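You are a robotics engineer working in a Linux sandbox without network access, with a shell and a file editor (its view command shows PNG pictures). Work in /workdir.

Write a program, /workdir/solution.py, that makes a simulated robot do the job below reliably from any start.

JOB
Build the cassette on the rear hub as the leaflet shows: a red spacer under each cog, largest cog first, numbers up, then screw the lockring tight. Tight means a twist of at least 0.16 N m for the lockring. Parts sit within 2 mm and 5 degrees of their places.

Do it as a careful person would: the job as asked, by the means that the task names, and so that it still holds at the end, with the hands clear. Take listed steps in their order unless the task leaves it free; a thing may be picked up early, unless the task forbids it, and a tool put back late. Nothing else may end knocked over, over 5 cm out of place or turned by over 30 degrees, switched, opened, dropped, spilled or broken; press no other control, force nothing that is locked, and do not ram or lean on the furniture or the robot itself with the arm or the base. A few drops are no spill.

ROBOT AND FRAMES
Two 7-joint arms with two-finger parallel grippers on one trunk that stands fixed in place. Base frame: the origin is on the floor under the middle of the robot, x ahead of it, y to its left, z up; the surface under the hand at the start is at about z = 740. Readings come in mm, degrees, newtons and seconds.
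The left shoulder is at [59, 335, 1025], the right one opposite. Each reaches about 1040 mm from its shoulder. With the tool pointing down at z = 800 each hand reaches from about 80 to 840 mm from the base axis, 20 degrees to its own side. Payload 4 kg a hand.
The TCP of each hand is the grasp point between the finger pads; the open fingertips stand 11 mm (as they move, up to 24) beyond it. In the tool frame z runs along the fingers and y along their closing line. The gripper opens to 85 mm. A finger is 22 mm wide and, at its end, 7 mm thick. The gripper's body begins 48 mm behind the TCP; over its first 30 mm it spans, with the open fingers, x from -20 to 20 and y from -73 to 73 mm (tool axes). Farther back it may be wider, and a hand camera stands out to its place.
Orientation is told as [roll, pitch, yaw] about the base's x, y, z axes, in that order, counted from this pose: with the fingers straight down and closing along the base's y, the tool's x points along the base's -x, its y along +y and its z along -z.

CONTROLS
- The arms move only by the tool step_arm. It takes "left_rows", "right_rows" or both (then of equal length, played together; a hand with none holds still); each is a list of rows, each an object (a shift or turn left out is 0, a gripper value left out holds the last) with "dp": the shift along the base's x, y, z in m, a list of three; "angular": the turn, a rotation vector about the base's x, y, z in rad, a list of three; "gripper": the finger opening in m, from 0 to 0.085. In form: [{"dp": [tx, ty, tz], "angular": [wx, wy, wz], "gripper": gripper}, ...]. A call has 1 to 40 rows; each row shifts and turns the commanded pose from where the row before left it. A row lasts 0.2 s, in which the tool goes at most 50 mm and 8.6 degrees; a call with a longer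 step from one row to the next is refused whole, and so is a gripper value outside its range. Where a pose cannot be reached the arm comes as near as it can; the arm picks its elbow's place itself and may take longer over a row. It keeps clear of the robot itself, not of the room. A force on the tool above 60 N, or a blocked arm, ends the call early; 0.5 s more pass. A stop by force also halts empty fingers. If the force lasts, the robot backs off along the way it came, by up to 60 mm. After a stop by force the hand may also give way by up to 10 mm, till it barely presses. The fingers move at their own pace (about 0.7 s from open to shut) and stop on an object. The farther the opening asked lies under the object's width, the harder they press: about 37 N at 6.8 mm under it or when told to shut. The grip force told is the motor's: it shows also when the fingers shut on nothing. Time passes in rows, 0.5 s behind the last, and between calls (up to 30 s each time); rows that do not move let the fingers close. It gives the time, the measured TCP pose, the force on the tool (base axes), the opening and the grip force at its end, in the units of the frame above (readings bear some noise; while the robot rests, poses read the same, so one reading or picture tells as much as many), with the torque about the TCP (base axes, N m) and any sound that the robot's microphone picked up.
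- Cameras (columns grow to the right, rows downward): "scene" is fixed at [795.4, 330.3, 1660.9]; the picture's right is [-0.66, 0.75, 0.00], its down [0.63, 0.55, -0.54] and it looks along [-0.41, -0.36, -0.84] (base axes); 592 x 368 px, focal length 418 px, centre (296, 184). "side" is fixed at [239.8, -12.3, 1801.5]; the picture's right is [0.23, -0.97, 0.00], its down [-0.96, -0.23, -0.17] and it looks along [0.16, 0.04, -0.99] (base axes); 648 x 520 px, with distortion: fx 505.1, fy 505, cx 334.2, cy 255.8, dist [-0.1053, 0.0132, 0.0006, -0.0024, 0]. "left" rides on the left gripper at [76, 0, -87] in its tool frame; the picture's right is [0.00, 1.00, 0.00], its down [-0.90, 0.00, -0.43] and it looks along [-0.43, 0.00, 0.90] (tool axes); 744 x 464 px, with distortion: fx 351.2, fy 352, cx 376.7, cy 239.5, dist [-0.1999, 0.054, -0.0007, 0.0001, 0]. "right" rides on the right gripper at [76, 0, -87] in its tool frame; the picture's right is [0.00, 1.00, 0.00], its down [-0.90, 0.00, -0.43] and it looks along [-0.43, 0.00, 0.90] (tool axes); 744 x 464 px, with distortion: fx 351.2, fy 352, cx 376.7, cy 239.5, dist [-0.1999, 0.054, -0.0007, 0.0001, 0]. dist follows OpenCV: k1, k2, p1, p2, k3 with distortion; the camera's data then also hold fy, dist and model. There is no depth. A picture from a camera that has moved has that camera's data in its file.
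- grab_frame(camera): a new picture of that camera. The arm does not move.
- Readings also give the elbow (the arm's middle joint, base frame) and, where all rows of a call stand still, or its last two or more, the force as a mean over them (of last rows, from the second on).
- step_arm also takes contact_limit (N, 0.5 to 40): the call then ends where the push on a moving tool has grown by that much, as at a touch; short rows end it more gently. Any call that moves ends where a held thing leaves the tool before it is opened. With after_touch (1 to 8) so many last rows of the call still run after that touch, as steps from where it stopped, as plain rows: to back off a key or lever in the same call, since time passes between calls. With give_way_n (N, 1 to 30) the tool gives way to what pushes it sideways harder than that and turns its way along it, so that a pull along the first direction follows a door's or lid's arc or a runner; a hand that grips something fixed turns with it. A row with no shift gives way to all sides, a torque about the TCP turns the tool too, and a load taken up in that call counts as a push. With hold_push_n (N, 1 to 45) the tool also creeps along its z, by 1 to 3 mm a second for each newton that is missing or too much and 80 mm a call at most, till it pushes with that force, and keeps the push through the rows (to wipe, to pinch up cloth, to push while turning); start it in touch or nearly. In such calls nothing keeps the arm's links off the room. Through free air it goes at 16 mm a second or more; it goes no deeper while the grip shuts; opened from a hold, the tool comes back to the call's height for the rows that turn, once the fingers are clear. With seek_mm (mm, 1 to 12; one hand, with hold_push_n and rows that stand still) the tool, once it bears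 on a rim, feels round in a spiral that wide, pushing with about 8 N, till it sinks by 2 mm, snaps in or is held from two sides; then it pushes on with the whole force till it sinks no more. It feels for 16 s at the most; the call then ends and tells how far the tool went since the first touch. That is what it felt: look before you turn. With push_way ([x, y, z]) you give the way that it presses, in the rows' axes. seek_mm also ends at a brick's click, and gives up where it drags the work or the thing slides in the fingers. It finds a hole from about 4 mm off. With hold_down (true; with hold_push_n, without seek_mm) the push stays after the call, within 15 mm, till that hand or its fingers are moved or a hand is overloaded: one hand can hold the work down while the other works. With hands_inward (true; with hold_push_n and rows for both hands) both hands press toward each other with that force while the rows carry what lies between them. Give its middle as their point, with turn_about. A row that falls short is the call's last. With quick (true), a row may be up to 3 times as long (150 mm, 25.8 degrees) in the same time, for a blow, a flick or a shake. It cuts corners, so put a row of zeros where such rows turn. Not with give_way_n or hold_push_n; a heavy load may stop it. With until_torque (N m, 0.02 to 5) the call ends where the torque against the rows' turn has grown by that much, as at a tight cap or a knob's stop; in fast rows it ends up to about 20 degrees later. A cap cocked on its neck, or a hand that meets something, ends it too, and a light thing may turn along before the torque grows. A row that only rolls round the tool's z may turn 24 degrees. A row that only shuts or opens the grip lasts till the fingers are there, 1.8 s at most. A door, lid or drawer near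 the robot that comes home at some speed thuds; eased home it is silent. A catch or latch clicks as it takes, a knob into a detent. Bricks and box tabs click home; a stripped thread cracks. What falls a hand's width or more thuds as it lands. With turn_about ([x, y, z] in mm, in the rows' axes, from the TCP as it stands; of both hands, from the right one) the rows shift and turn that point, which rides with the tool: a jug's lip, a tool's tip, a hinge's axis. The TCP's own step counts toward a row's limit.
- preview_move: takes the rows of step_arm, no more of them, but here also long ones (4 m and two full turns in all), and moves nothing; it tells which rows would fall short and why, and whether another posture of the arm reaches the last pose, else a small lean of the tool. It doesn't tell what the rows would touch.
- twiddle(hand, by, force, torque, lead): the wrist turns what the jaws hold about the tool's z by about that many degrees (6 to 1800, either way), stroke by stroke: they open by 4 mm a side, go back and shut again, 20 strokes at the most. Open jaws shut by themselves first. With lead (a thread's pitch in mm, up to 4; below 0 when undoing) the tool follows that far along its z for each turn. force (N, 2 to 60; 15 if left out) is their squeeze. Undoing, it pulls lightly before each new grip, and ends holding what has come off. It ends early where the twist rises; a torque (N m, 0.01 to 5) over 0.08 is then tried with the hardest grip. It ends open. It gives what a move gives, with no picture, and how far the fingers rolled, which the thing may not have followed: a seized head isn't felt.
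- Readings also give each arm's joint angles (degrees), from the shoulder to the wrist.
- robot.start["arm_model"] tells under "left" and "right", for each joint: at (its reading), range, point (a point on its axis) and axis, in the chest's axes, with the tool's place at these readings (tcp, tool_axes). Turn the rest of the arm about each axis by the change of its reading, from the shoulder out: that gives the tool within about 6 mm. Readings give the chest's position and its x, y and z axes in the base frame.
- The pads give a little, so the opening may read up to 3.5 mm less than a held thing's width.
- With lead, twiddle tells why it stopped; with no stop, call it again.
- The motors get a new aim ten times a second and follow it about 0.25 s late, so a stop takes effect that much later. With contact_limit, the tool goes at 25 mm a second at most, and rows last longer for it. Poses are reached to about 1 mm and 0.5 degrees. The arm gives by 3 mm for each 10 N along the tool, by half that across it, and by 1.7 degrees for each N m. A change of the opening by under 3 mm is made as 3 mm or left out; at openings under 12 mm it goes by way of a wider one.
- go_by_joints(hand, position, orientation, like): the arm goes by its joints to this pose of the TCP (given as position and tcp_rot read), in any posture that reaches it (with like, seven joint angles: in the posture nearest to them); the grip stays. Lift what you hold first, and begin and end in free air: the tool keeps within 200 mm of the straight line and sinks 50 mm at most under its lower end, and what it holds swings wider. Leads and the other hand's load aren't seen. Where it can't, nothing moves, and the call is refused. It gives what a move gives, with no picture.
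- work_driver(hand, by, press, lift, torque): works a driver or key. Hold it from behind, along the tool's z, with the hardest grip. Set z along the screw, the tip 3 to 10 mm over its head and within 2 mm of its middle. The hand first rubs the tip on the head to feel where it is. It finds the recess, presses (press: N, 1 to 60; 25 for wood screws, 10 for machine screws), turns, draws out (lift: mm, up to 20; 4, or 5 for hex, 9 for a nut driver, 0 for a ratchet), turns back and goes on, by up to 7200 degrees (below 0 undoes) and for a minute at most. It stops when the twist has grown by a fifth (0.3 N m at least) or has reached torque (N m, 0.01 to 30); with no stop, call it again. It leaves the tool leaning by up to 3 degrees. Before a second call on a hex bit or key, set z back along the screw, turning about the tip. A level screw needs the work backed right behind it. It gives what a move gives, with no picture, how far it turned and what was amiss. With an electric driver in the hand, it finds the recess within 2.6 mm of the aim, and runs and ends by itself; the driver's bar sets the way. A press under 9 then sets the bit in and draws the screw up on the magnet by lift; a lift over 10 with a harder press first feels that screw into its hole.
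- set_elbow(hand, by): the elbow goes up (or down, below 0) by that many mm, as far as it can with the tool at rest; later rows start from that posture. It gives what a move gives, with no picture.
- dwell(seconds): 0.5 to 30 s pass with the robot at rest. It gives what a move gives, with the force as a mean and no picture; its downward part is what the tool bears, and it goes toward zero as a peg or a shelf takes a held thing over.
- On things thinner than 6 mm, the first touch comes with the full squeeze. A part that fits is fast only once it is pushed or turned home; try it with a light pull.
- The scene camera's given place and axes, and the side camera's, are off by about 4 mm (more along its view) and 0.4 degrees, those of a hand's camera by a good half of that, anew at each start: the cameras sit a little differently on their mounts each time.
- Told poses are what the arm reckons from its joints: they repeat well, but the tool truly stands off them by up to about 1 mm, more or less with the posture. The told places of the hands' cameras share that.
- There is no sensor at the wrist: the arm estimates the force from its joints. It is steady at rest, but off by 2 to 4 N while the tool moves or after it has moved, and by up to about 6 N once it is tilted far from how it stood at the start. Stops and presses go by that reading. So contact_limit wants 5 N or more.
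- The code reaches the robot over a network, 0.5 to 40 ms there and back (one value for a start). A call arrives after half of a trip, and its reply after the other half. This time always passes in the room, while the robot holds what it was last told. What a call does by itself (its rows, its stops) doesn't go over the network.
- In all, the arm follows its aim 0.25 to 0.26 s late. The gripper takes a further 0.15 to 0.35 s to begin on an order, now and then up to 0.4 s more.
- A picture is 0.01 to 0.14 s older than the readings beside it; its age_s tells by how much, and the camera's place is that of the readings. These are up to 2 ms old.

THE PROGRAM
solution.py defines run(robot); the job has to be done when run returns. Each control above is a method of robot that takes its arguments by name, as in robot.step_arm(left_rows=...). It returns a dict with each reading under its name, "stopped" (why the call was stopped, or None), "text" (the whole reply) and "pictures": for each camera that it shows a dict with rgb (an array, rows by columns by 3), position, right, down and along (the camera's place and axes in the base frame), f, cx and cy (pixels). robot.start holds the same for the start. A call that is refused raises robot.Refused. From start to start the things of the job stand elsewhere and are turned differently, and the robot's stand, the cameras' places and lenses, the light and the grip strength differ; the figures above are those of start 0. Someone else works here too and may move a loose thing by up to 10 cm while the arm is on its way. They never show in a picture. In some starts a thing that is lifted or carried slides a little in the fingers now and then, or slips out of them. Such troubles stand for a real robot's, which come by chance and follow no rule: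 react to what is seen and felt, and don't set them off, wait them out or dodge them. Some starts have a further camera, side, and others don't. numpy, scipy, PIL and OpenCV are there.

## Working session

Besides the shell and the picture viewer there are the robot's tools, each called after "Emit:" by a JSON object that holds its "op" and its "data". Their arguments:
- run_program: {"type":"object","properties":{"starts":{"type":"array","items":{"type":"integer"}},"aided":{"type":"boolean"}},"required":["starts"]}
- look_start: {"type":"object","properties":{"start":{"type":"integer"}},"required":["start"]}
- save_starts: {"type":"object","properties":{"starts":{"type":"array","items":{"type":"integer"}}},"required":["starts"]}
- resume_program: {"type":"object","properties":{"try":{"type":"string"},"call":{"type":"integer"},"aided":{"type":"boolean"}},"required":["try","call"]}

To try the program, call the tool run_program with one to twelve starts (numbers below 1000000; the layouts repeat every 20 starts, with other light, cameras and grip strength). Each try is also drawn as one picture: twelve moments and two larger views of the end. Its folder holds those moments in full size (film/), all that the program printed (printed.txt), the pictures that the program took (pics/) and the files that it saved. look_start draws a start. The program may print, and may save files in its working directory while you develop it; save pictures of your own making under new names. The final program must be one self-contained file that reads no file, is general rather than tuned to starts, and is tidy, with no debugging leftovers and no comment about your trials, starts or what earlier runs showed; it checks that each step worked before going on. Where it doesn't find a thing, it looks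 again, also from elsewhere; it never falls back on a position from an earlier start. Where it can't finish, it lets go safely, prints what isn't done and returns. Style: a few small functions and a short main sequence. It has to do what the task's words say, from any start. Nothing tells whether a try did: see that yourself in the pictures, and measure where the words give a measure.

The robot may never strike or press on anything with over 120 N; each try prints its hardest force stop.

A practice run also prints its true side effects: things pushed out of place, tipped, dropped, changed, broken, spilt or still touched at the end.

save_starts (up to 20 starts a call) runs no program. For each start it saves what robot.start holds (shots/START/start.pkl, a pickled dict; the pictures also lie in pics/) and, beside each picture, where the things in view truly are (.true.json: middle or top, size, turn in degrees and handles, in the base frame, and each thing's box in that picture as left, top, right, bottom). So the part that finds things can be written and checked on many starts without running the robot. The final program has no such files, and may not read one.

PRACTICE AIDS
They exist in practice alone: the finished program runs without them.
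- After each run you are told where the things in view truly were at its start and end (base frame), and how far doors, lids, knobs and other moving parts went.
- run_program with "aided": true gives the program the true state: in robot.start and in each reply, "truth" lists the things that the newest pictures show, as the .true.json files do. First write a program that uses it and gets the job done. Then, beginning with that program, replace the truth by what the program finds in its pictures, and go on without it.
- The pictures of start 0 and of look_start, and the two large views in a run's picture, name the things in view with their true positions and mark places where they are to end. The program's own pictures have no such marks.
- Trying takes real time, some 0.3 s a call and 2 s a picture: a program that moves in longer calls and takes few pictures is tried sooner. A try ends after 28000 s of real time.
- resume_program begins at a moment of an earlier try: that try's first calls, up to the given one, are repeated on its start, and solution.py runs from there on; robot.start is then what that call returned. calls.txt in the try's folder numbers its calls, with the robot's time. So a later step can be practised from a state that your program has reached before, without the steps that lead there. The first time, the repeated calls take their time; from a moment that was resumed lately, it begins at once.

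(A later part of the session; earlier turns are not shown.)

```bash
cd /workdir; sed -n 431,790p solution.py
```

```text
class Bench:
    """What is known of the work: the hands, the parts in building order, the kit's posts."""

    def __init__(self, robot):
        self.robot = robot
        self.hands = [Hand(robot, 'left'), Hand(robot, 'right')]
        self.loose = [part for k, teeth in enumerate(TOOTH_COUNTS)
                      for part in (spacer(k + 1), cog(teeth))] + [lockring()]
        self.built, self.posts = [], []
        self.hand = self.hands[0]

    @property
    def hub(self):
        return self.hands[0].hub

    def use(self, hand):
        """Make this the working hand, and clear the other out of its way."""
        self.hands[hand is self.hands[0]].park()
        if hand.is_twisted(60):
            hand.park()
        self.hand = hand
        return hand

    def upright_hand(self):
        """Work with a hand that reaches the hub with its fingers straight down."""
        over = self.hub @ shift(z=60) @ TOOL_DOWN
        return self.use(min(self.hands, key=lambda hand: (max(hand.stretch(over), ARM_REACH),
                                                          hand is not self.hand)))

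    def height(self, part):
        """How far a part's lower face is over the mat."""
        return part.pose[2, 3] - part.thickness - self.hub[2, 3] - STAND_FOOT

    def seat(self, part):
        """The height, from the axle's end, of the next part's lower face once it is on."""
        if part.look == 'dark':
            return SPLINE_TOP - 1.5
        return SPLINE_SEAT + sum(done.thickness for done in self.built)

    def top_cog(self, part):
        """The height of the cog that the fingertips meet when they put the next part on."""
        return self.seat(part) - SPACER_THICKNESS * bool(part.teeth)


def stand_place(pictures):
    """Roughly where the hub's blue stand is: the bluest spot with green mat all round it."""
    score = 0
    for picture in pictures:
        (green, grid), (blue, _) = (picture.plan_view(look, np.array([550, 0, TABLE_Z]), 500, 4)
                                    for look in ('green', 'blue'))
        score = score + (cv2.blur((blue > .15) * 1.0, (19, 19))
                         * cv2.blur((green > .08) * 1.0, (55, 55)) ** 2)
    return grid[np.unravel_index(np.argmax(score), score.shape)]


def see_cap(picture, hub, half=0):
    """The hub's pose as the bright cap on its axle shows it, or None."""
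    cap, guess = axle_cap(), hub @ shift(z=CAP_TOP)
    spots = ring_spots(picture, cap, guess[:3, 3], half, 4) if half else [guess[:3, 3]]
    pose, match = fit([picture], cap, [frame(spot, hub[:3, :3]) for spot in spots],
                      (4, 4, .01, .01, .01), 2.5)
    return frame(pose[:3, 3] - UP * CAP_TOP, hub[:3, :3]) if match > .6 else None


def view_axle(hand):
    """Pictures of the axle from all round, each with the pixel at the middle of its cap."""
    sights = []
    for roll, aside, height in ((40, 0, 110), (40, -60, 50), (40, 0, 40), (180, 0, 40),
                                (180, 30, 130), (320, 0, 40)):
        roll = 180 + (roll - 180) * hand.sign
        hand.move(hand.down_at(hand.hub[:3, 3], roll, shift(aside, 0, -height)), WIDE_OPEN)
        picture = hand.look()
        hub = see_cap(picture, hand.hub, 12 if sights else 45)
        if hub is not None:
            sights.append((picture, picture.pixels(hub[:3, 3] + UP * CAP_TOP)))
            hand.hub = hub
        elif not sights:
            break
    if len(sights) < 5:
        raise Trouble('the hub was not found')
    return sights


def adjust(hand, sights, *touched):
    """Make the hub's place and the camera's error agree with the sights and touched heights."""
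    def misfit(values):
        hand.mount_error = shift(*values[3:6]) @ turn('xyz', values[6:])
        errors = [values[3:6] / 2.5, values[6:] / .25, [(values[2] - z) / .1 for z in touched]]
        for picture, pixel in sights:
            picture.pose = picture.told @ hand.mount_error
            errors.append((picture.pixels(values[:3] + UP * CAP_TOP) - pixel) / .5)
        return np.concatenate(errors)

    found = least_squares(misfit, np.r_[hand.hub[:3, 3], np.zeros(6)]).x
    hand.hub[:3, 3] = found[:3]
    hand.mount_error = shift(*found[3:6]) @ turn('xyz', found[6:])


def calibrate(hand):
    """Find the hub and the camera's place on its mount: view the axle all round, then touch it."""
    sights = view_axle(hand)
    adjust(hand, sights)
    above = hand.down_at(hand.hub[:3, 3], 180 + 140 * hand.sign, shift(z=-finger_reach(0) - 12))
    hand.grip(0)
    hand.move(above)
    if not hand.feel(above @ shift(z=20), 1, 5):
        raise Trouble('the axle was not felt')
    adjust(hand, sights, (hand.pose @ shift(z=finger_reach(0)))[2, 3] - .08 * tilt_of(above))
    hand.rise()


def find_hub(bench):
    """Find the hub for both hands; if it is not where it seemed to be, look again from above."""
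    pictures = [Picture(shot) for shot in bench.robot.start['pictures'].values()]
    for retry in bench.hands + [None]:
        for hand in bench.hands:
            hand.hub, hand.mount_error = shift(*stand_place(pictures) - UP * STAND_FOOT), np.eye(4)
        try:
            calibrate(bench.use(bench.hands[1]))
            bench.hands[0].hub = bench.hands[1].hub.copy()
            return calibrate(bench.use(bench.hands[0]))
        except Trouble:
            if retry is None:
                raise
            bench.use(retry).travel(retry.down_at(np.array([400, 100 * retry.sign, 1130]),
                                                  180 - 145 * retry.sign))
            pictures = [retry.look()]


def lying_ways(part):
    """Turns that a part may have when it lies flat or leans on something."""
    leans = [turn('zyz', -way, tilt, way) for tilt, count in ((0, 1), (18, 6), (36, 10))
             for way in np.arange(count) * 360 / count]
    return np.array([lean @ spin for lean in leans for spin in part.spins])


def plausible(bench, part, pose):
    """Whether a part can rest there: on the bench or the hub, and not where another part is."""
    x, y, z = pose[:3, 3] - bench.hub[:3, 3]
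    on_hub = np.hypot(x, y) < 50 and bench.seat(part) - 1 < z < 25
    on_bench = STAND_FOOT - 12 < z < STAND_FOOT + 45 and np.hypot(x, y) > 30
    taken = [other.pose[:3, 3] for other in bench.loose if other is not part
             and other.look == part.look and other.pose is not None]
    return (on_hub or on_bench) and all(np.linalg.norm(pose[:2, 3] - p[:2]) > 14 for p in taken)


def sightings(bench, picture, part, fussy):
    """Where a part may be in a picture of the kit, as (merit, pose); fussy keeps to the mat."""
    middle = bench.hub[:3, 3]
    spots = list(ring_spots(picture, part, middle + UP * (STAND_FOOT + 12), 330, 14))
    for height in (0, bench.seat(part) + part.thickness):
        spots += list(ring_spots(picture, part, middle + UP * height, 35, 1))
    for spot in spots:
        pose, match = fit([picture], part, shift(*spot) @ lying_ways(part), reach=5)
        bore = picture.pixels(apply(pose, spokes(12) * .6 * part.band[0]))
        on_mat = np.sort(picture.read('green', bore))[-4] > .06
        away = np.linalg.norm(pose[:2, 3] - middle[:2])
        match -= .15 * sum(np.linalg.norm((pose - old)[:2, 3]) < 14 for old in part.doubted)
        if match > .62 and (not fussy or (match > .8 and (on_mat or away < 30))):
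            yield match - away / 1000, pose


def overviews(bench):
    """Pictures of the kit, first from afar, then of each corner and from other sides."""
    for x, y, distance, roll in ((-10, 90, 430, 35), (110, 130, 300, 35), (-130, 150, 300, 35),
                                 (0, 60, 280, 270), (20, 250, 380, 100), (60, 40, 300, 130)):
        for hand in bench.hands:
            target = bench.hub[:3, 3] + [x, y * hand.sign, STAND_FOOT]
            offset = shift(.36 * distance - 76, 0, 87 - .93 * distance)
            with suppress(Trouble):
                bench.use(hand).travel(hand.down_at(target, 180 + (roll - 180) * hand.sign, offset),
                                       WIDE_OPEN)
            yield hand.look()


def survey(bench):
    """Look over the kit till every loose part has a place; gives the pictures that it took."""
    pictures, views = [], overviews(bench)
    while missing := [part for part in bench.loose if part.pose is None]:
        pictures.append(next(views, None))
        if pictures[-1] is None:
            raise Trouble('not found: ' + ', '.join(part.name for part in missing))
        kinds = {(part.look, part.teeth): part for part in missing}
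        seen = {kind: list(sightings(bench, pictures[-1], part, fussy=len(pictures) <= 6))
                for kind, part in kinds.items()}
        offers = [(*offer, part) for part in missing for offer in seen[part.look, part.teeth]]
        for _, pose, part in sorted(offers, key=lambda offer: -offer[0]):
            if part.pose is None and plausible(bench, part, pose):
                part.pose = pose
    return pictures


def take_stock(bench):
    """Find every part. Raised ones stand on posts, and the cogs lie keyed as the hub is."""
    pictures = survey(bench)
    spacers = [part for part in bench.loose if part.look == 'red']
    places = sorted((part.pose for part in spacers),
                    key=lambda pose: np.hypot(*(pose - bench.hub)[:2, 3]))
    for part, pose in zip(spacers, places[:1] + places[:0:-1]):     # the handiest ones go on last
        part.pose = pose
    for part in bench.loose:
        part.home = shift(*part.pose[:3, 3])
    bench.posts = [(part.pose, 22 if part.teeth else 17) for part in bench.loose[:-1]
                   if bench.height(part) > 5]
    cogs, keyed = [part for part in bench.loose if part.teeth], []
    for picture in chain(pictures, overviews(bench)):
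        poses = [read_number(picture, part, fit([picture], part, part.pose)[0]) for part in cogs]
        keyed += [pose[:2, 0] for pose in poses if pose is not None]
        if len(keyed) >= 5:
            for hand in bench.hands:
                hand.hub = shift(*hand.hub[:3, 3]) @ heading(np.median(keyed, axis=0))
            return
    raise Trouble('the numbers on the cogs could not be read')


# ---------------------------------------------------------------- choosing a grasp

Grasp = namedtuple('Grasp', 'hand tool width on_mat firm')


def obstacles(bench, part):
    """Points near a part: on the hub and its stand, the posts, the leaflets and the other parts."""
    def disc(pose, radius, z=0.0):
        return apply(pose, np.vstack([spokes(int(r) + 1) * r + UP * z
                                      for r in np.arange(radius, 0, -10)]))

    hub, mat = bench.hub, bench.hub @ shift(z=STAND_FOOT)
    clouds = [disc(mat, 48, 6), disc(hub, 9), disc(hub, 17, SPLINE_TOP)]
    clouds += [disc(hub, 30, z) for z in np.arange(SPLINE_SEAT - 1, STAND_FOOT, -15)]
    clouds += [disc(pose, radius, -2) for pose, radius in bench.posts]
    clouds += [disc(mat @ shift(LOCKRING_POST), 13, 11)]
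    clouds += [disc(other.pose, other.radius) for other in bench.built + bench.loose
               if other is not part and other.pose is not None]
    clouds += [apply(mat, np.array([[LEAFLET_FOOT + .6 * z, y, z] for z in range(0, 260, 20)
                                    for y in range(-500, 500, 20)]))]
    points = np.vstack(clouds)
    return points[np.linalg.norm(points - part.pose[:3, 3], axis=1) < 260]


def hand_blocks(width):
    """The gripper as blocks (x from, x to, |y| from, |y| to, front z) that reach back along z."""
    half, tips = min(width + 10, WIDE_OPEN) / 2, finger_reach(width)
    return np.array([[-11, 11, min(width, WIDE_OPEN) / 2, half + 8, tips],
                     [-14, 14, half, half + 20, tips - 22], [-20, 20, -99, 62 + half / 4, -32],
                     [-52, 40, -99, 40, -66], [40, 92, -99, 16, -68], [-50, 85, -99, 50, -135]])


def clearance(tool, blocks, points):
    """The least room between the hand and some points, all along its way in."""
    x, y, z = apply(np.linalg.inv(tool), points).T[:, :, None]
    x0, x1, y0, y1, front = blocks.T
    return np.max([x0 - x, x - x1, y0 - abs(y), abs(y) - y1, z - front], 0).min()


def lowest(tool, blocks):
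    corners = [(x, side * y1, front) for x0, x1, _, y1, front in blocks
               for x in (x0, x1) for side in (-1, 1)]
    return apply(tool, np.array(corners))[:, 2].min()


def grip_depth(bench, part):
    """How far past the middle of its rim to take a part, so that it still gets onto the splines."""
    if part.look == 'dark':
        return 6
    room = SPLINE_TOP - 4.5 - bench.top_cog(part) + part.thickness / 2
    return np.clip(room, SHALLOW_GRIP, DEEP_GRIP)


def grasps(part, face, style, depth):
    """Ways to take a part whose upper face is given: (tool pose, width, lean).

    It is taken 'across', 'pinched' between bore and rim, or 'wedged' in jaws too narrow for it.
    With no depth to reach into, as at a cog that lies flat, the corners of leaning pads bite.
    """
    count, place, width = part.teeth or 18, np.eye(4), 2 * part.radius - .3
    leans, corner = ((0, -10, 10, -20, 20, -30, 30), 0) if depth else ((45, 30), 9.8)
    if style == 'wedged':
        place, leans = shift(WEDGE_OFFSET), leans[:5]
    if style == 'pinched':
        inner = 13 if depth else 16.2
        place, width = shift(y=(part.radius + inner) / 2), part.radius - inner
    rim = face @ shift(z=-min(part.thickness, 4) / 2)
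    for spin, lean in product(np.arange(count) * 360 / count, leans):
        bite = depth - 8 * abs(np.sin(np.radians(lean))) * (0 < depth < DEEP_GRIP)
        for flip in (0, 180) if part.teeth % 2 or style == 'pinched' else (0,):
            across = place @ turn('z', flip) if style == 'pinched' else turn('z', flip) @ place
            tool = rim @ turn('z', spin) @ across @ turn('y', lean) @ TOOL_DOWN
            yield tool @ shift(corner, 0, bite - finger_reach(width)), width, lean


def grasp_styles(bench, part):
    """The ways and depths in which the part can be taken where it lies."""
    depth = grip_depth(bench, part)
    if part.is_home or not part.teeth:
        return [('wedged' if part.too_wide else 'across', depth)]
    flat = bench.height(part) < 3
    styles = [('pinched', 0 if flat else SHALLOW_GRIP), ('across', 0 if flat else depth)]
    return styles[:1] if part.too_wide else styles


def first_lift(on_mat):
    """How far a part goes straight up: off its peg, or from the mat to over the posts."""
    return shift(z=24 if on_mat else 8)


def crowding(tool, width, points, on_mat=False):
    """A cost for a pose in which the hand has little room."""
    blocks, lifted = hand_blocks(width), first_lift(on_mat) @ tool
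    room = min(clearance(tool, blocks, points), clearance(lifted, blocks, points))
    return .5 * max(0, 4 - room) + 3 * max(0, -room)


def awkwardness(bench, hand, route):
    """A cost for going through poses near the arm's limits, far round or far to the other side."""
    rolls = np.array([hand.lean_and_roll(pose)[1] for pose in [hand.pose] + route])
    stretches = np.array([hand.stretch(pose) for pose in route])
    across = hand.sign * (bench.hub - route[0])[1, 3]
    beyond = stretches.max() - ARM_REACH, 290 - stretches.min(), abs(rolls[1:] - 180).max() - 165
    return (np.abs(rolls[1] - [rolls[0], 180 - 145 * hand.sign]).sum() / 200 + stretches.max() / 200
            + max(0, *beyond) + max(0, across - 110) / 20
            + tilt_of(np.linalg.inv(route[0]) @ route[1]) / 6)


def handiest(bench, options):
    """Of some (cost, route, grasp), the cheapest grasp whose route its arm can follow."""
    refused = []
    for _, route, grasp in sorted(options, key=lambda option: option[0]):
        fingers = grasp.tool[:3, 2]
        if any(old.hand is grasp.hand and old.tool[:3, 2] @ fingers > .99 for old in refused):
            continue
        if bench.use(grasp.hand).can_reach(route):
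            return grasp
        refused.append(grasp)
    raise Trouble('it is out of reach')


def plan_grasp(bench, part, hands):
    """The handiest grasp that is clear of things and in reach, a firm one also at the hub."""
    points, options = obstacles(bench, part), []
    for style, depth in grasp_styles(bench, part):
        firm = depth > 0 and style != 'pinched'
        for tool, width, lean in grasps(part, part.pose, style, depth):
            lack = max(0, bench.hub[2, 3] + STAND_FOOT - lowest(tool, hand_blocks(width)))
            tool, on_mat = shift(z=lack) @ tool, lack > 0 or not depth
            cost = abs(lean - 45 * (not depth)) / (8 if depth == DEEP_GRIP else 3)
            cost += max(0, -lean) / 12 + tilt_of(tool) / 20
            cost += lack / 3 + 3 * max(0, 1.5 + lack - depth)
            cost += crowding(tool, width, points, on_mat) + 8 * (style == 'pinched')
            cost += sum(2 * (np.trace(tool[:3, :3].T @ old[:3, :3]) > 2.8) for old in part.tried)
            for hand in hands:
                at_hub = hand.hub @ shift(z=30) @ np.linalg.inv(part.pose) @ tool
                route = [hand.above(tool), tool] + [at_hub] * firm
                options.append((cost + awkwardness(bench, hand, route), route,
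                                Grasp(hand, tool, width, on_mat, firm)))
    return handiest(bench, options)


# ---------------------------------------------------------------- picking up
```

```bash
cd /workdir; sed -n 791,1210p solution.py
```

```text
def examine(bench, part):
    """Measure a loose part from two sides close by, and look for a cog's number."""
    hand, tool, width, *_ = plan_grasp(bench, part, bench.hands)
    height = max(hand.hub[2, 3] + 45 - part.pose[2, 3], 80)
    aside = 60 if tool[2, 0] > .25 else -76
    roll = np.clip(hand.lean_and_roll(tool)[1], 30, 330)
    hand.travel(hand.down_at(part.pose[:3, 3] + UP * height, roll, shift(aside)), WIDE_OPEN)
    pictures = [hand.look()]
    hand.travel(tool @ shift(z=-55), width + 7)
    pictures.append(hand.look())
    guesses = [part.pose, *shift(*part.pose[:3, 3]) @ lying_ways(part)]
    pose, match = fit(pictures, part, guesses, reach=5)
    level, level_match = fit(pictures, part, shift(*pose[:3, 3]) @ heading(pose[:, 0]), LYING_LEVEL)
    if tilt_of(pose) < 3 or (level_match > match - .1 and not part.teeth):
        pose = level
    numbered = [read_number(picture, part, pose) for picture in pictures if part.teeth]
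    numbered = [found for found in numbered if found is not None]
    if match < (.3 if part.look == 'red' else .5 if numbered else .65):
        part.doubted.append(part.pose)
        raise Trouble('it is not where it was seen')
    part.pose, part.keyed = (numbered[-1], True) if numbered else (pose, not part.teeth)


def wedge(hand, tool):
    """Take a cog that is wider than the open jaws: push them onto its rim, against its peg."""
    ahead = heading(tool[:, 0])[:3, 0]
    hand.travel(shift(*-7 * ahead) @ tool @ shift(z=-45), WIDE_OPEN)
    hand.feel(shift(*3 * UP - 7 * ahead) @ tool)
    hand.move(shift(*3 * UP - ahead) @ tool, step=2)
    pushed = shift(*17 * ahead - 5 * UP) @ tool
    hand.play(hand.rows([pushed], 2) + [{}])
    back = (hand.pose - pushed)[:3, 3] - .5 * ahead
    hand.play([{'dp': (back / 5000).tolist()}] * 5 + [{}] * 2)
    return hand.reading('finger_gap') > WIDE_OPEN + .7


def clasp(hand, tool, width, on_mat):
    """Feel down to a grasp, right to the mat for a part that lies there, and shut the jaws."""
    hand.travel(tool @ shift(z=-45), width + 7)
    hand.feel(shift(z=4) @ tool)
    hand.feel(shift(z=-10 * on_mat) @ tool, 1.5, 8 if on_mat else 5)
    if (hand.pose - tool)[2, 3] > 3.5:
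        return False
    hand.grip(width - 11)
    return abs(hand.reading('finger_gap') - width) < 3.5


def pick(bench, part):
    """Examine the part, take it and lift it; tells whether the grip is fit for putting it on."""
    examine(bench, part)
    if part.is_home and not part.tried:
        part.home = shift(*part.pose[:3, 3])
    hand, tool, width, on_mat, firm = plan_grasp(bench, part, [bench.hand])
    part.tried.append(tool)
    holds = wedge(hand, tool) if width > WIDE_OPEN else clasp(hand, tool, width, on_mat)
    if not holds:
        hand.grip(width + 7)
        raise Trouble('the grasp missed')
    hand.load = np.linalg.inv(hand.pose) @ part.pose
    hand.move(first_lift(on_mat) @ hand.pose, step=4)
    hand.rise()
    return firm


def let_go(hand):
    """Release the held part, drawing the jaws off one that is wedged in them, and go up."""
    hand.load = None
    if hand.reading('finger_gap') > WIDE_OPEN:
        back = -1.5e-3 * heading(hand.pose[:, 0])[:3, 0]
        hand.play([{'dp': back.tolist()}] * 11, contact_limit=40)
    hand.grip(hand.reading('finger_gap') + 7)
    hand.move(shift(z=10) @ hand.pose, step=10)
    hand.rise()


def receiving_grasp(bench, part, face, meeting):
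    """The other hand's grasp of a part held out at the meeting pose, clear of the holding one."""
    giver = bench.hand

    def fingertips(tool, width):
        corners = product((-9, 9), (-width / 2 - 4, width / 2 + 4), [finger_reach(width)])
        return apply(tool, np.array(list(corners)))

    def merit(grasp):
        tool, width, lean = grasp
        apart = fingertips(tool, width)[:, None] - fingertips(meeting, giver.reading('finger_gap'))
        return (min(np.linalg.norm(apart, axis=-1).min(), 35) - abs(lean - 8) / 4
                + tool[:3, 0] @ [-2, 0, 3] + 30 * tool[1, 2] * giver.sign)

    how = ('pinched', SHALLOW_GRIP) if part.too_wide else ('across', grip_depth(bench, part))
    return max(grasps(part, face, *how), key=merit)


def turn_over(bench, part):
    """Pass the held part to the other hand, which takes it from its other face."""
    giver, taker = bench.hand, bench.hands[bench.hand is bench.hands[0]]
    meeting = turn('x', -90 * giver.sign) @ TOOL_DOWN
    askew = np.degrees((meeting @ giver.load)[0, 2]) * giver.sign
    meeting = shift(470, 0, 1060) @ turn('z', askew / 2) @ meeting
    face = meeting @ giver.load @ shift(z=-part.thickness) @ turn('y', 180)
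    tool, width, _ = receiving_grasp(bench, part, face, meeting)
    giver.move(meeting @ shift(z=-100))
    taker.move(tool @ shift(z=-100), width + 12)
    giver.move(meeting)
    taker.move(tool @ shift(z=-30))
    taker.feel(tool, 2)
    taker.grip(width - 11)
    if abs(taker.reading('finger_gap') - width) < 3.5:
        taker.load, giver.load, bench.hand = np.linalg.inv(taker.pose) @ face, None, taker
    empty = giver if bench.hand is taker else taker
    empty.grip(empty.reading('finger_gap') + 12)
    empty.move(empty.pose @ shift(z=-100), step=20)
    empty.park()
    bench.hand.move(bench.hand.down_at(bench.hub[:3, 3] + UP * 90, 180 - 145 * bench.hand.sign))
    see_load(bench.hand, part)


def set_down(bench, part):
    """If the part is still held, put it back on its post."""
    hand, options = bench.hand, []
    if hand.load is None:
        return
    part.pose, width = part.home, hand.reading('finger_gap')
    points = obstacles(bench, part)
    for spin in range(0, 360, 20):
        tool = part.home @ turn('z', spin) @ np.linalg.inv(hand.load)
        route = [hand.above(tool), tool]
        options.append((crowding(tool, width, points) + awkwardness(bench, hand, route), route,
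                        Grasp(hand, tool, width, False, False)))
    with suppress(Trouble):
        tool = handiest(bench, options).tool
        hand.travel(shift(z=30) @ tool)
        hand.feel(shift(z=3) @ tool, 3)
    with suppress(Trouble):
        if hand.load is not None:
            hand.feel(shift(z=TABLE_Z - hand.pose[2, 3]) @ hand.pose, 2, 5)
    let_go(hand)


def fetch(bench, part):
    """Get the part firmly into a hand, number up. A frail grip only takes it back to its post."""
    for _ in range(3):
        firm = pick(bench, part)
        if not part.keyed and (firm or part.too_wide):
            see_load(bench.hand, part)
            if not part.keyed:
                turn_over(bench, part)
                firm = not part.too_wide
        if firm and part.keyed:
            return
        set_down(bench, part)
    raise Trouble('it cannot be got into the hand with its number up')


# ---------------------------------------------------------------- putting on

def see_load(hand, part):
    """Measure how the part sits in the fingers, where it may have slid; gives the picture."""
    if abs(hand.reading('finger_gap') - WIDE_OPEN) < .4:
        hand.load = None
        raise Trouble('it slipped out of the fingers')
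    picture, tool = hand.look(), hand.pose
    pivot = shift(*hand.load[:3, 3])
    guesses = [tool @ shift(x, 0, z) @ pivot @ turn('y', pitch) @ np.linalg.inv(pivot) @ hand.load
               for x, z, pitch in product((0, -6, 6), (0, -6, 6), (0, -14, 14, -30, 30))]
    pose, match = fit([picture], part, [guess @ spin for guess in guesses for spin in part.spins])
    if match < .4:
        raise Trouble('it is not seen in the fingers')
    ray = (pose - picture.pose)[:3, 3] / np.linalg.norm((pose - picture.pose)[:3, 3])
    farther = (pose - tool @ hand.load)[:3, 3] @ ray
    pose = shift(*-ray * np.clip(farther / 2, -.8, .8)) @ pose      # one view tells distance poorly
    numbered = read_number(picture, part, pose) if part.teeth else None
    hand.load = np.linalg.inv(tool) @ (pose if numbered is None else numbered)
    part.keyed |= numbered is not None
    return picture


def over_hub(hand, part, height, aside=(0, 0)):
    """The tool pose that holds the part square over the hub, its lower face at that height."""
    return hand.hub @ shift(*aside, height + part.thickness) @ np.linalg.inv(hand.load)


def line_up(hand, part):
    """Bring the held part over the axle and correct by the camera till the two are in line."""
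    height = 40 if part.look == 'dark' else .5
    hand.travel(over_hub(hand, part, max(height, 25)))
    for _ in range(3):
        hand.feel(over_hub(hand, part, height))
        hub = see_cap(see_load(hand, part), hand.hub)
        hand.hub = hand.hub if hub is None else hub
        error = np.linalg.inv(hand.pose) @ over_hub(hand, part, height)
        if np.linalg.norm(error[:3, 3]) < 2.5 and np.trace(error[:3, :3]) > 2.997:
            return
        hand.feel(over_hub(hand, part, height + 8))


def held_pose(hand):
    """The held part's pose in the hub's frame."""
    return np.linalg.inv(hand.hub) @ hand.pose @ hand.load


def depth_on(hand, part):
    """How far the held part's lower face is under the splines' ends."""
    return SPLINE_TOP + part.thickness - held_pose(hand)[2, 3]


def fingers_down(bench, part):
    """Whether the fingertips stand on the cogs that are on the hub already."""
    hand = bench.hand
    tips = lowest(hand.pose, hand_blocks(hand.reading('finger_gap')))
    return tips < hand.hub[2, 3] + bench.top_cog(part) + 1.2


def lower(bench, part, aside=(0, 0)):
    """Feel down with the held part, to a little way along the splines."""
    hand = bench.hand
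    for height in (3.5, 2.3, 1.3):
        hand.feel(over_hub(hand, part, SPLINE_TOP + height, aside), 2, 6)
    push = 12 if part.teeth and not part.too_wide else 8
    hand.feel(over_hub(hand, part, max(bench.seat(part) - 2.5, SPLINE_TOP - 7), aside), 1, push)


def is_on(bench, part):
    """Whether the held part has entered the splines, or will when it is let go."""
    hand = bench.hand
    if depth_on(hand, part) < 5.5 or part.too_wide:
        see_load(hand, part)
    pose, depth = held_pose(hand), depth_on(hand, part)
    on_all_round = depth - BORE_RADIUS * np.sin(np.radians(tilt_of(pose))) > 2.5
    will_drop_on = depth > 1.3 or (fingers_down(bench, part) and np.hypot(*pose[:2, 3]) < .7)
    return on_all_round or (will_drop_on and tilt_of(pose) < 4 and not part.too_wide)


def slide_on(bench, part):
    """Lower the part onto the splines; where it bears on their ends, feel for the way in."""
    hand, can_seek = bench.hand, part.teeth and not part.too_wide
    lower(bench, part)
    for aside in [(0, 0), *spokes(5)[[0, 2, 4, 1, 3], :2] * .8]:
        if part.look == 'dark' or is_on(bench, part):
            break
        if can_seek and tilt_of(held_pose(hand)) < 7 and not fingers_down(bench, part):
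            hand.play([{}] * 2, hold_push_n=8, seek_mm=2, push_way=[0, 0, -1])
            if is_on(bench, part):
                break
        if tilt_of(held_pose(hand)) > 4:
            aside = -.7 * heading(held_pose(hand)[:, 2])[:2, 0]      # toward the side that caught
            line_up(hand, part)
        lower(bench, part, aside)
    else:
        if part.too_wide and not is_on(bench, part):      # drawing the jaws off would drag it down
            raise Trouble('it does not go onto the splines')
    if depth_on(hand, part) > 4.5 or part.too_wide:
        rest = SPLINE_TOP - bench.seat(part) - depth_on(hand, part)
        hand.feel(shift(z=-max(rest, 0)) @ hand.pose, 2, 8)


def press_top(hand, opening, force):
    """Press the fingertips down on both sides of the axle; gives the height that they reach."""
    above = hand.hub @ shift(z=finger_reach(opening) + 10) @ TOOL_DOWN
    hand.travel(above @ shift(z=-10), opening)
    hand.grip(opening)
    hand.feel(above @ shift(z=10 - SPLINE_SEAT), 2, force)
    height = hand.pose[2, 3] - finger_reach(opening) - hand.hub[2, 3]
    hand.grip(opening + 15)
    hand.rise()
    return height


def view_hub(bench, yaw=0):
    """A picture of the hub from above, and the hub's pose in that picture."""
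    hand = bench.upright_hand()
    hand.travel(hand.hub @ shift(z=45) @ turn('z', yaw) @ TOOL_DOWN, WIDE_OPEN)
    picture = hand.look()
    hub = see_cap(picture, hand.hub)
    return picture, hand.hub if hub is None else hub


def see_hanging(bench, part):
    """The pose, in the hub's frame, of a cog that hangs cocked on the splines' ends, or None."""
    hangs = np.array([turn('z', way) @ shift(off, 0, SPLINE_TOP + 1.5 - .4 * off)
                      @ turn('zy', -way, tilt) @ spin
                      for way, (off, tilt), spin in product(range(0, 360, 12), HANGS, part.spins)])
    for yaw in (0, 180):
        picture, hub = view_hub(bench, yaw)
        pose, match = fit([picture], part, hub @ hangs, (3, 3, 3, 10, 10), 3)
        pose = read_number(picture, part, pose)
        if pose is not None and match > .4:
            part.pose = pose
            return np.linalg.inv(hub) @ pose
    return None


def steer(hand, hang):
    """Press a hanging cog level with the fingertips, and rub it round till it drops on."""
    level = shift(*hang[:2, 3], SPLINE_TOP + finger_reach(40)) @ heading(hang[:, 2])
    start = min((hand.hub @ level @ turn('z', side) @ TOOL_DOWN for side in (-90, 90)),
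                key=lambda tool: abs(hand.lean_and_roll(tool)[1] - 180))
    hand.travel(start @ shift(z=-35), 40)
    hand.feel(start @ shift(z=4), 1.5, 8)
    twist = Rotation.from_matrix(hang[:3, :3]).as_rotvec(degrees=True)[2]
    turned = hand.pose @ turn('z', np.clip(twist, -60, 60))
    middle = frame([*hand.hub[:2, 3], turned[2, 3]], turned[:3, :3])
    circuit = [shift(*way) @ middle for way in (*spokes(5), *2 * spokes(8))]
    hand.play(hand.rows([turned, middle, *circuit, middle], 1, 3), hold_push_n=6)
    hand.rise()


def looks_seated(bench, part):
    """Whether the camera shows the part level at its place; keeps its pose if it shows at all."""
    picture, hub = view_hub(bench)
    seat = hub @ shift(z=bench.seat(part) + part.thickness)
    pose, match = fit([picture], part, seat, (.3, .3, 4, 3, 3), 2)
    pose = read_number(picture, part, pose) if part.teeth else pose
    part.pose = pose if match > .45 else None
    if part.pose is None:
        return False
    error = np.linalg.inv(seat) @ pose
    is_down = -2.2 < error[2, 3] < min(2.2, (SPLINE_TOP - bench.seat(part)) / 2)
    is_square = np.hypot(*error[:2, 3]) < 1.1 and tilt_of(error) < 2.4
    return is_down and is_square and np.trace(error[:3, :3]) > 2.99


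def is_seated(bench, part, released):
    """Look whether the part lies at its place; if it hangs or stops short, work it down."""
    for _ in range(6):
        if looks_seated(bench, part):
            return True
        hang = see_hanging(bench, part) if part.teeth else None
        if hang is None:
            break
        if np.hypot(*hang[:2, 3]) > 10.5:      # not round the axle: pressing would tip it off
            return False
        steer(bench.hand, hang)
    if part.pose is None and not released:
        return False
    top = press_top(bench.hand, 28 if part.look == 'dark' else 36.5, 12)
    felt = abs(top - bench.seat(part) - part.thickness) < 1.2
    return looks_seated(bench, part) or (felt and (part.pose is not None or not part.teeth))


def put_on(bench, part):
    """Take one part to its place on the hub; after a mishap, find it again and start over."""
    for _ in range(12):
        survey(bench)
        released = False
        try:
            fetch(bench, part)
            line_up(bench.hand, part)
            slide_on(bench, part)
            released = True
            let_go(bench.hand)
        except (Trouble, bench.robot.Refused) as trouble:
            print(f'{part.name}: {trouble}')
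            set_down(bench, part)
        if is_seated(bench, part, released):
            part.pose = bench.hub @ shift(z=bench.seat(part) + part.thickness)
            bench.loose.remove(part)
            bench.built.append(part)
            return
    raise Trouble(f'the {part.name} could not be put on')


# ---------------------------------------------------------------- tightening

def surround(hand, height):
    """Bring the open fingertips down round the lockring, to a height over the splines' ends."""
    tool = hand.down_at(hand.hub[:3, 3] + UP * (SPLINE_TOP + height + finger_reach(40)), 180)
    hand.travel(tool @ shift(z=-10), 55)
    hand.feel(tool, 2)


def screw(hand, height, degrees):
    surround(hand, height)
    hand.reply = hand.robot.twiddle(hand=hand.side, by=degrees, force=60, torque=.35, lead=1.0)


def twist_borne(hand):
    """The twist that the lockring bears in the hardest grip.

    The torque reading drifts, so it is taken with shut and with open fingers alternately.
    """
    surround(hand, .7)
    twists = []
    for opening in (0, 50) * 7:
        hand.grip(opening)
        hand.play([{'angular': [0, 0, -np.radians(1.5)], 'gripper': opening / 1000}] * 3)
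        twists.append(hand.reading('ft_torque')[2])
    return np.mean(twists[::2]) - np.mean(twists[1::2])


def tighten(bench):
    """Screw the lockring on till it is down and bears the twist, by the mean of two rounds."""
    hand, twists = bench.upright_hand(), [0]
    screw(hand, 4, 1080)
    for _ in range(8):
        screw(hand, 1.3, 400)
        is_down = press_top(hand, 28, 6) < SPLINE_TOP + 7.2
        twists.append(twist_borne(hand) if is_down else 0)
        if np.mean(twists[-2:]) > TIGHT_TWIST:
            return
    raise Trouble('the lockring does not come tight')


def run(robot):
    bench = Bench(robot)
    try:
        find_hub(bench)
        take_stock(bench)
        while bench.loose:
            put_on(bench, bench.loose[0])
        tighten(bench)
        print('The cassette is built and the lockring is tight.')
    except (Trouble, robot.Refused) as trouble:
        print(f'Not done, as {trouble}:', *(f'{part.name},' for part in bench.loose), 'tightening.')
    for hand in bench.hands:
        with suppress(Trouble, robot.Refused):
            hand.grip(WIDE_OPEN)
            hand.park()
```

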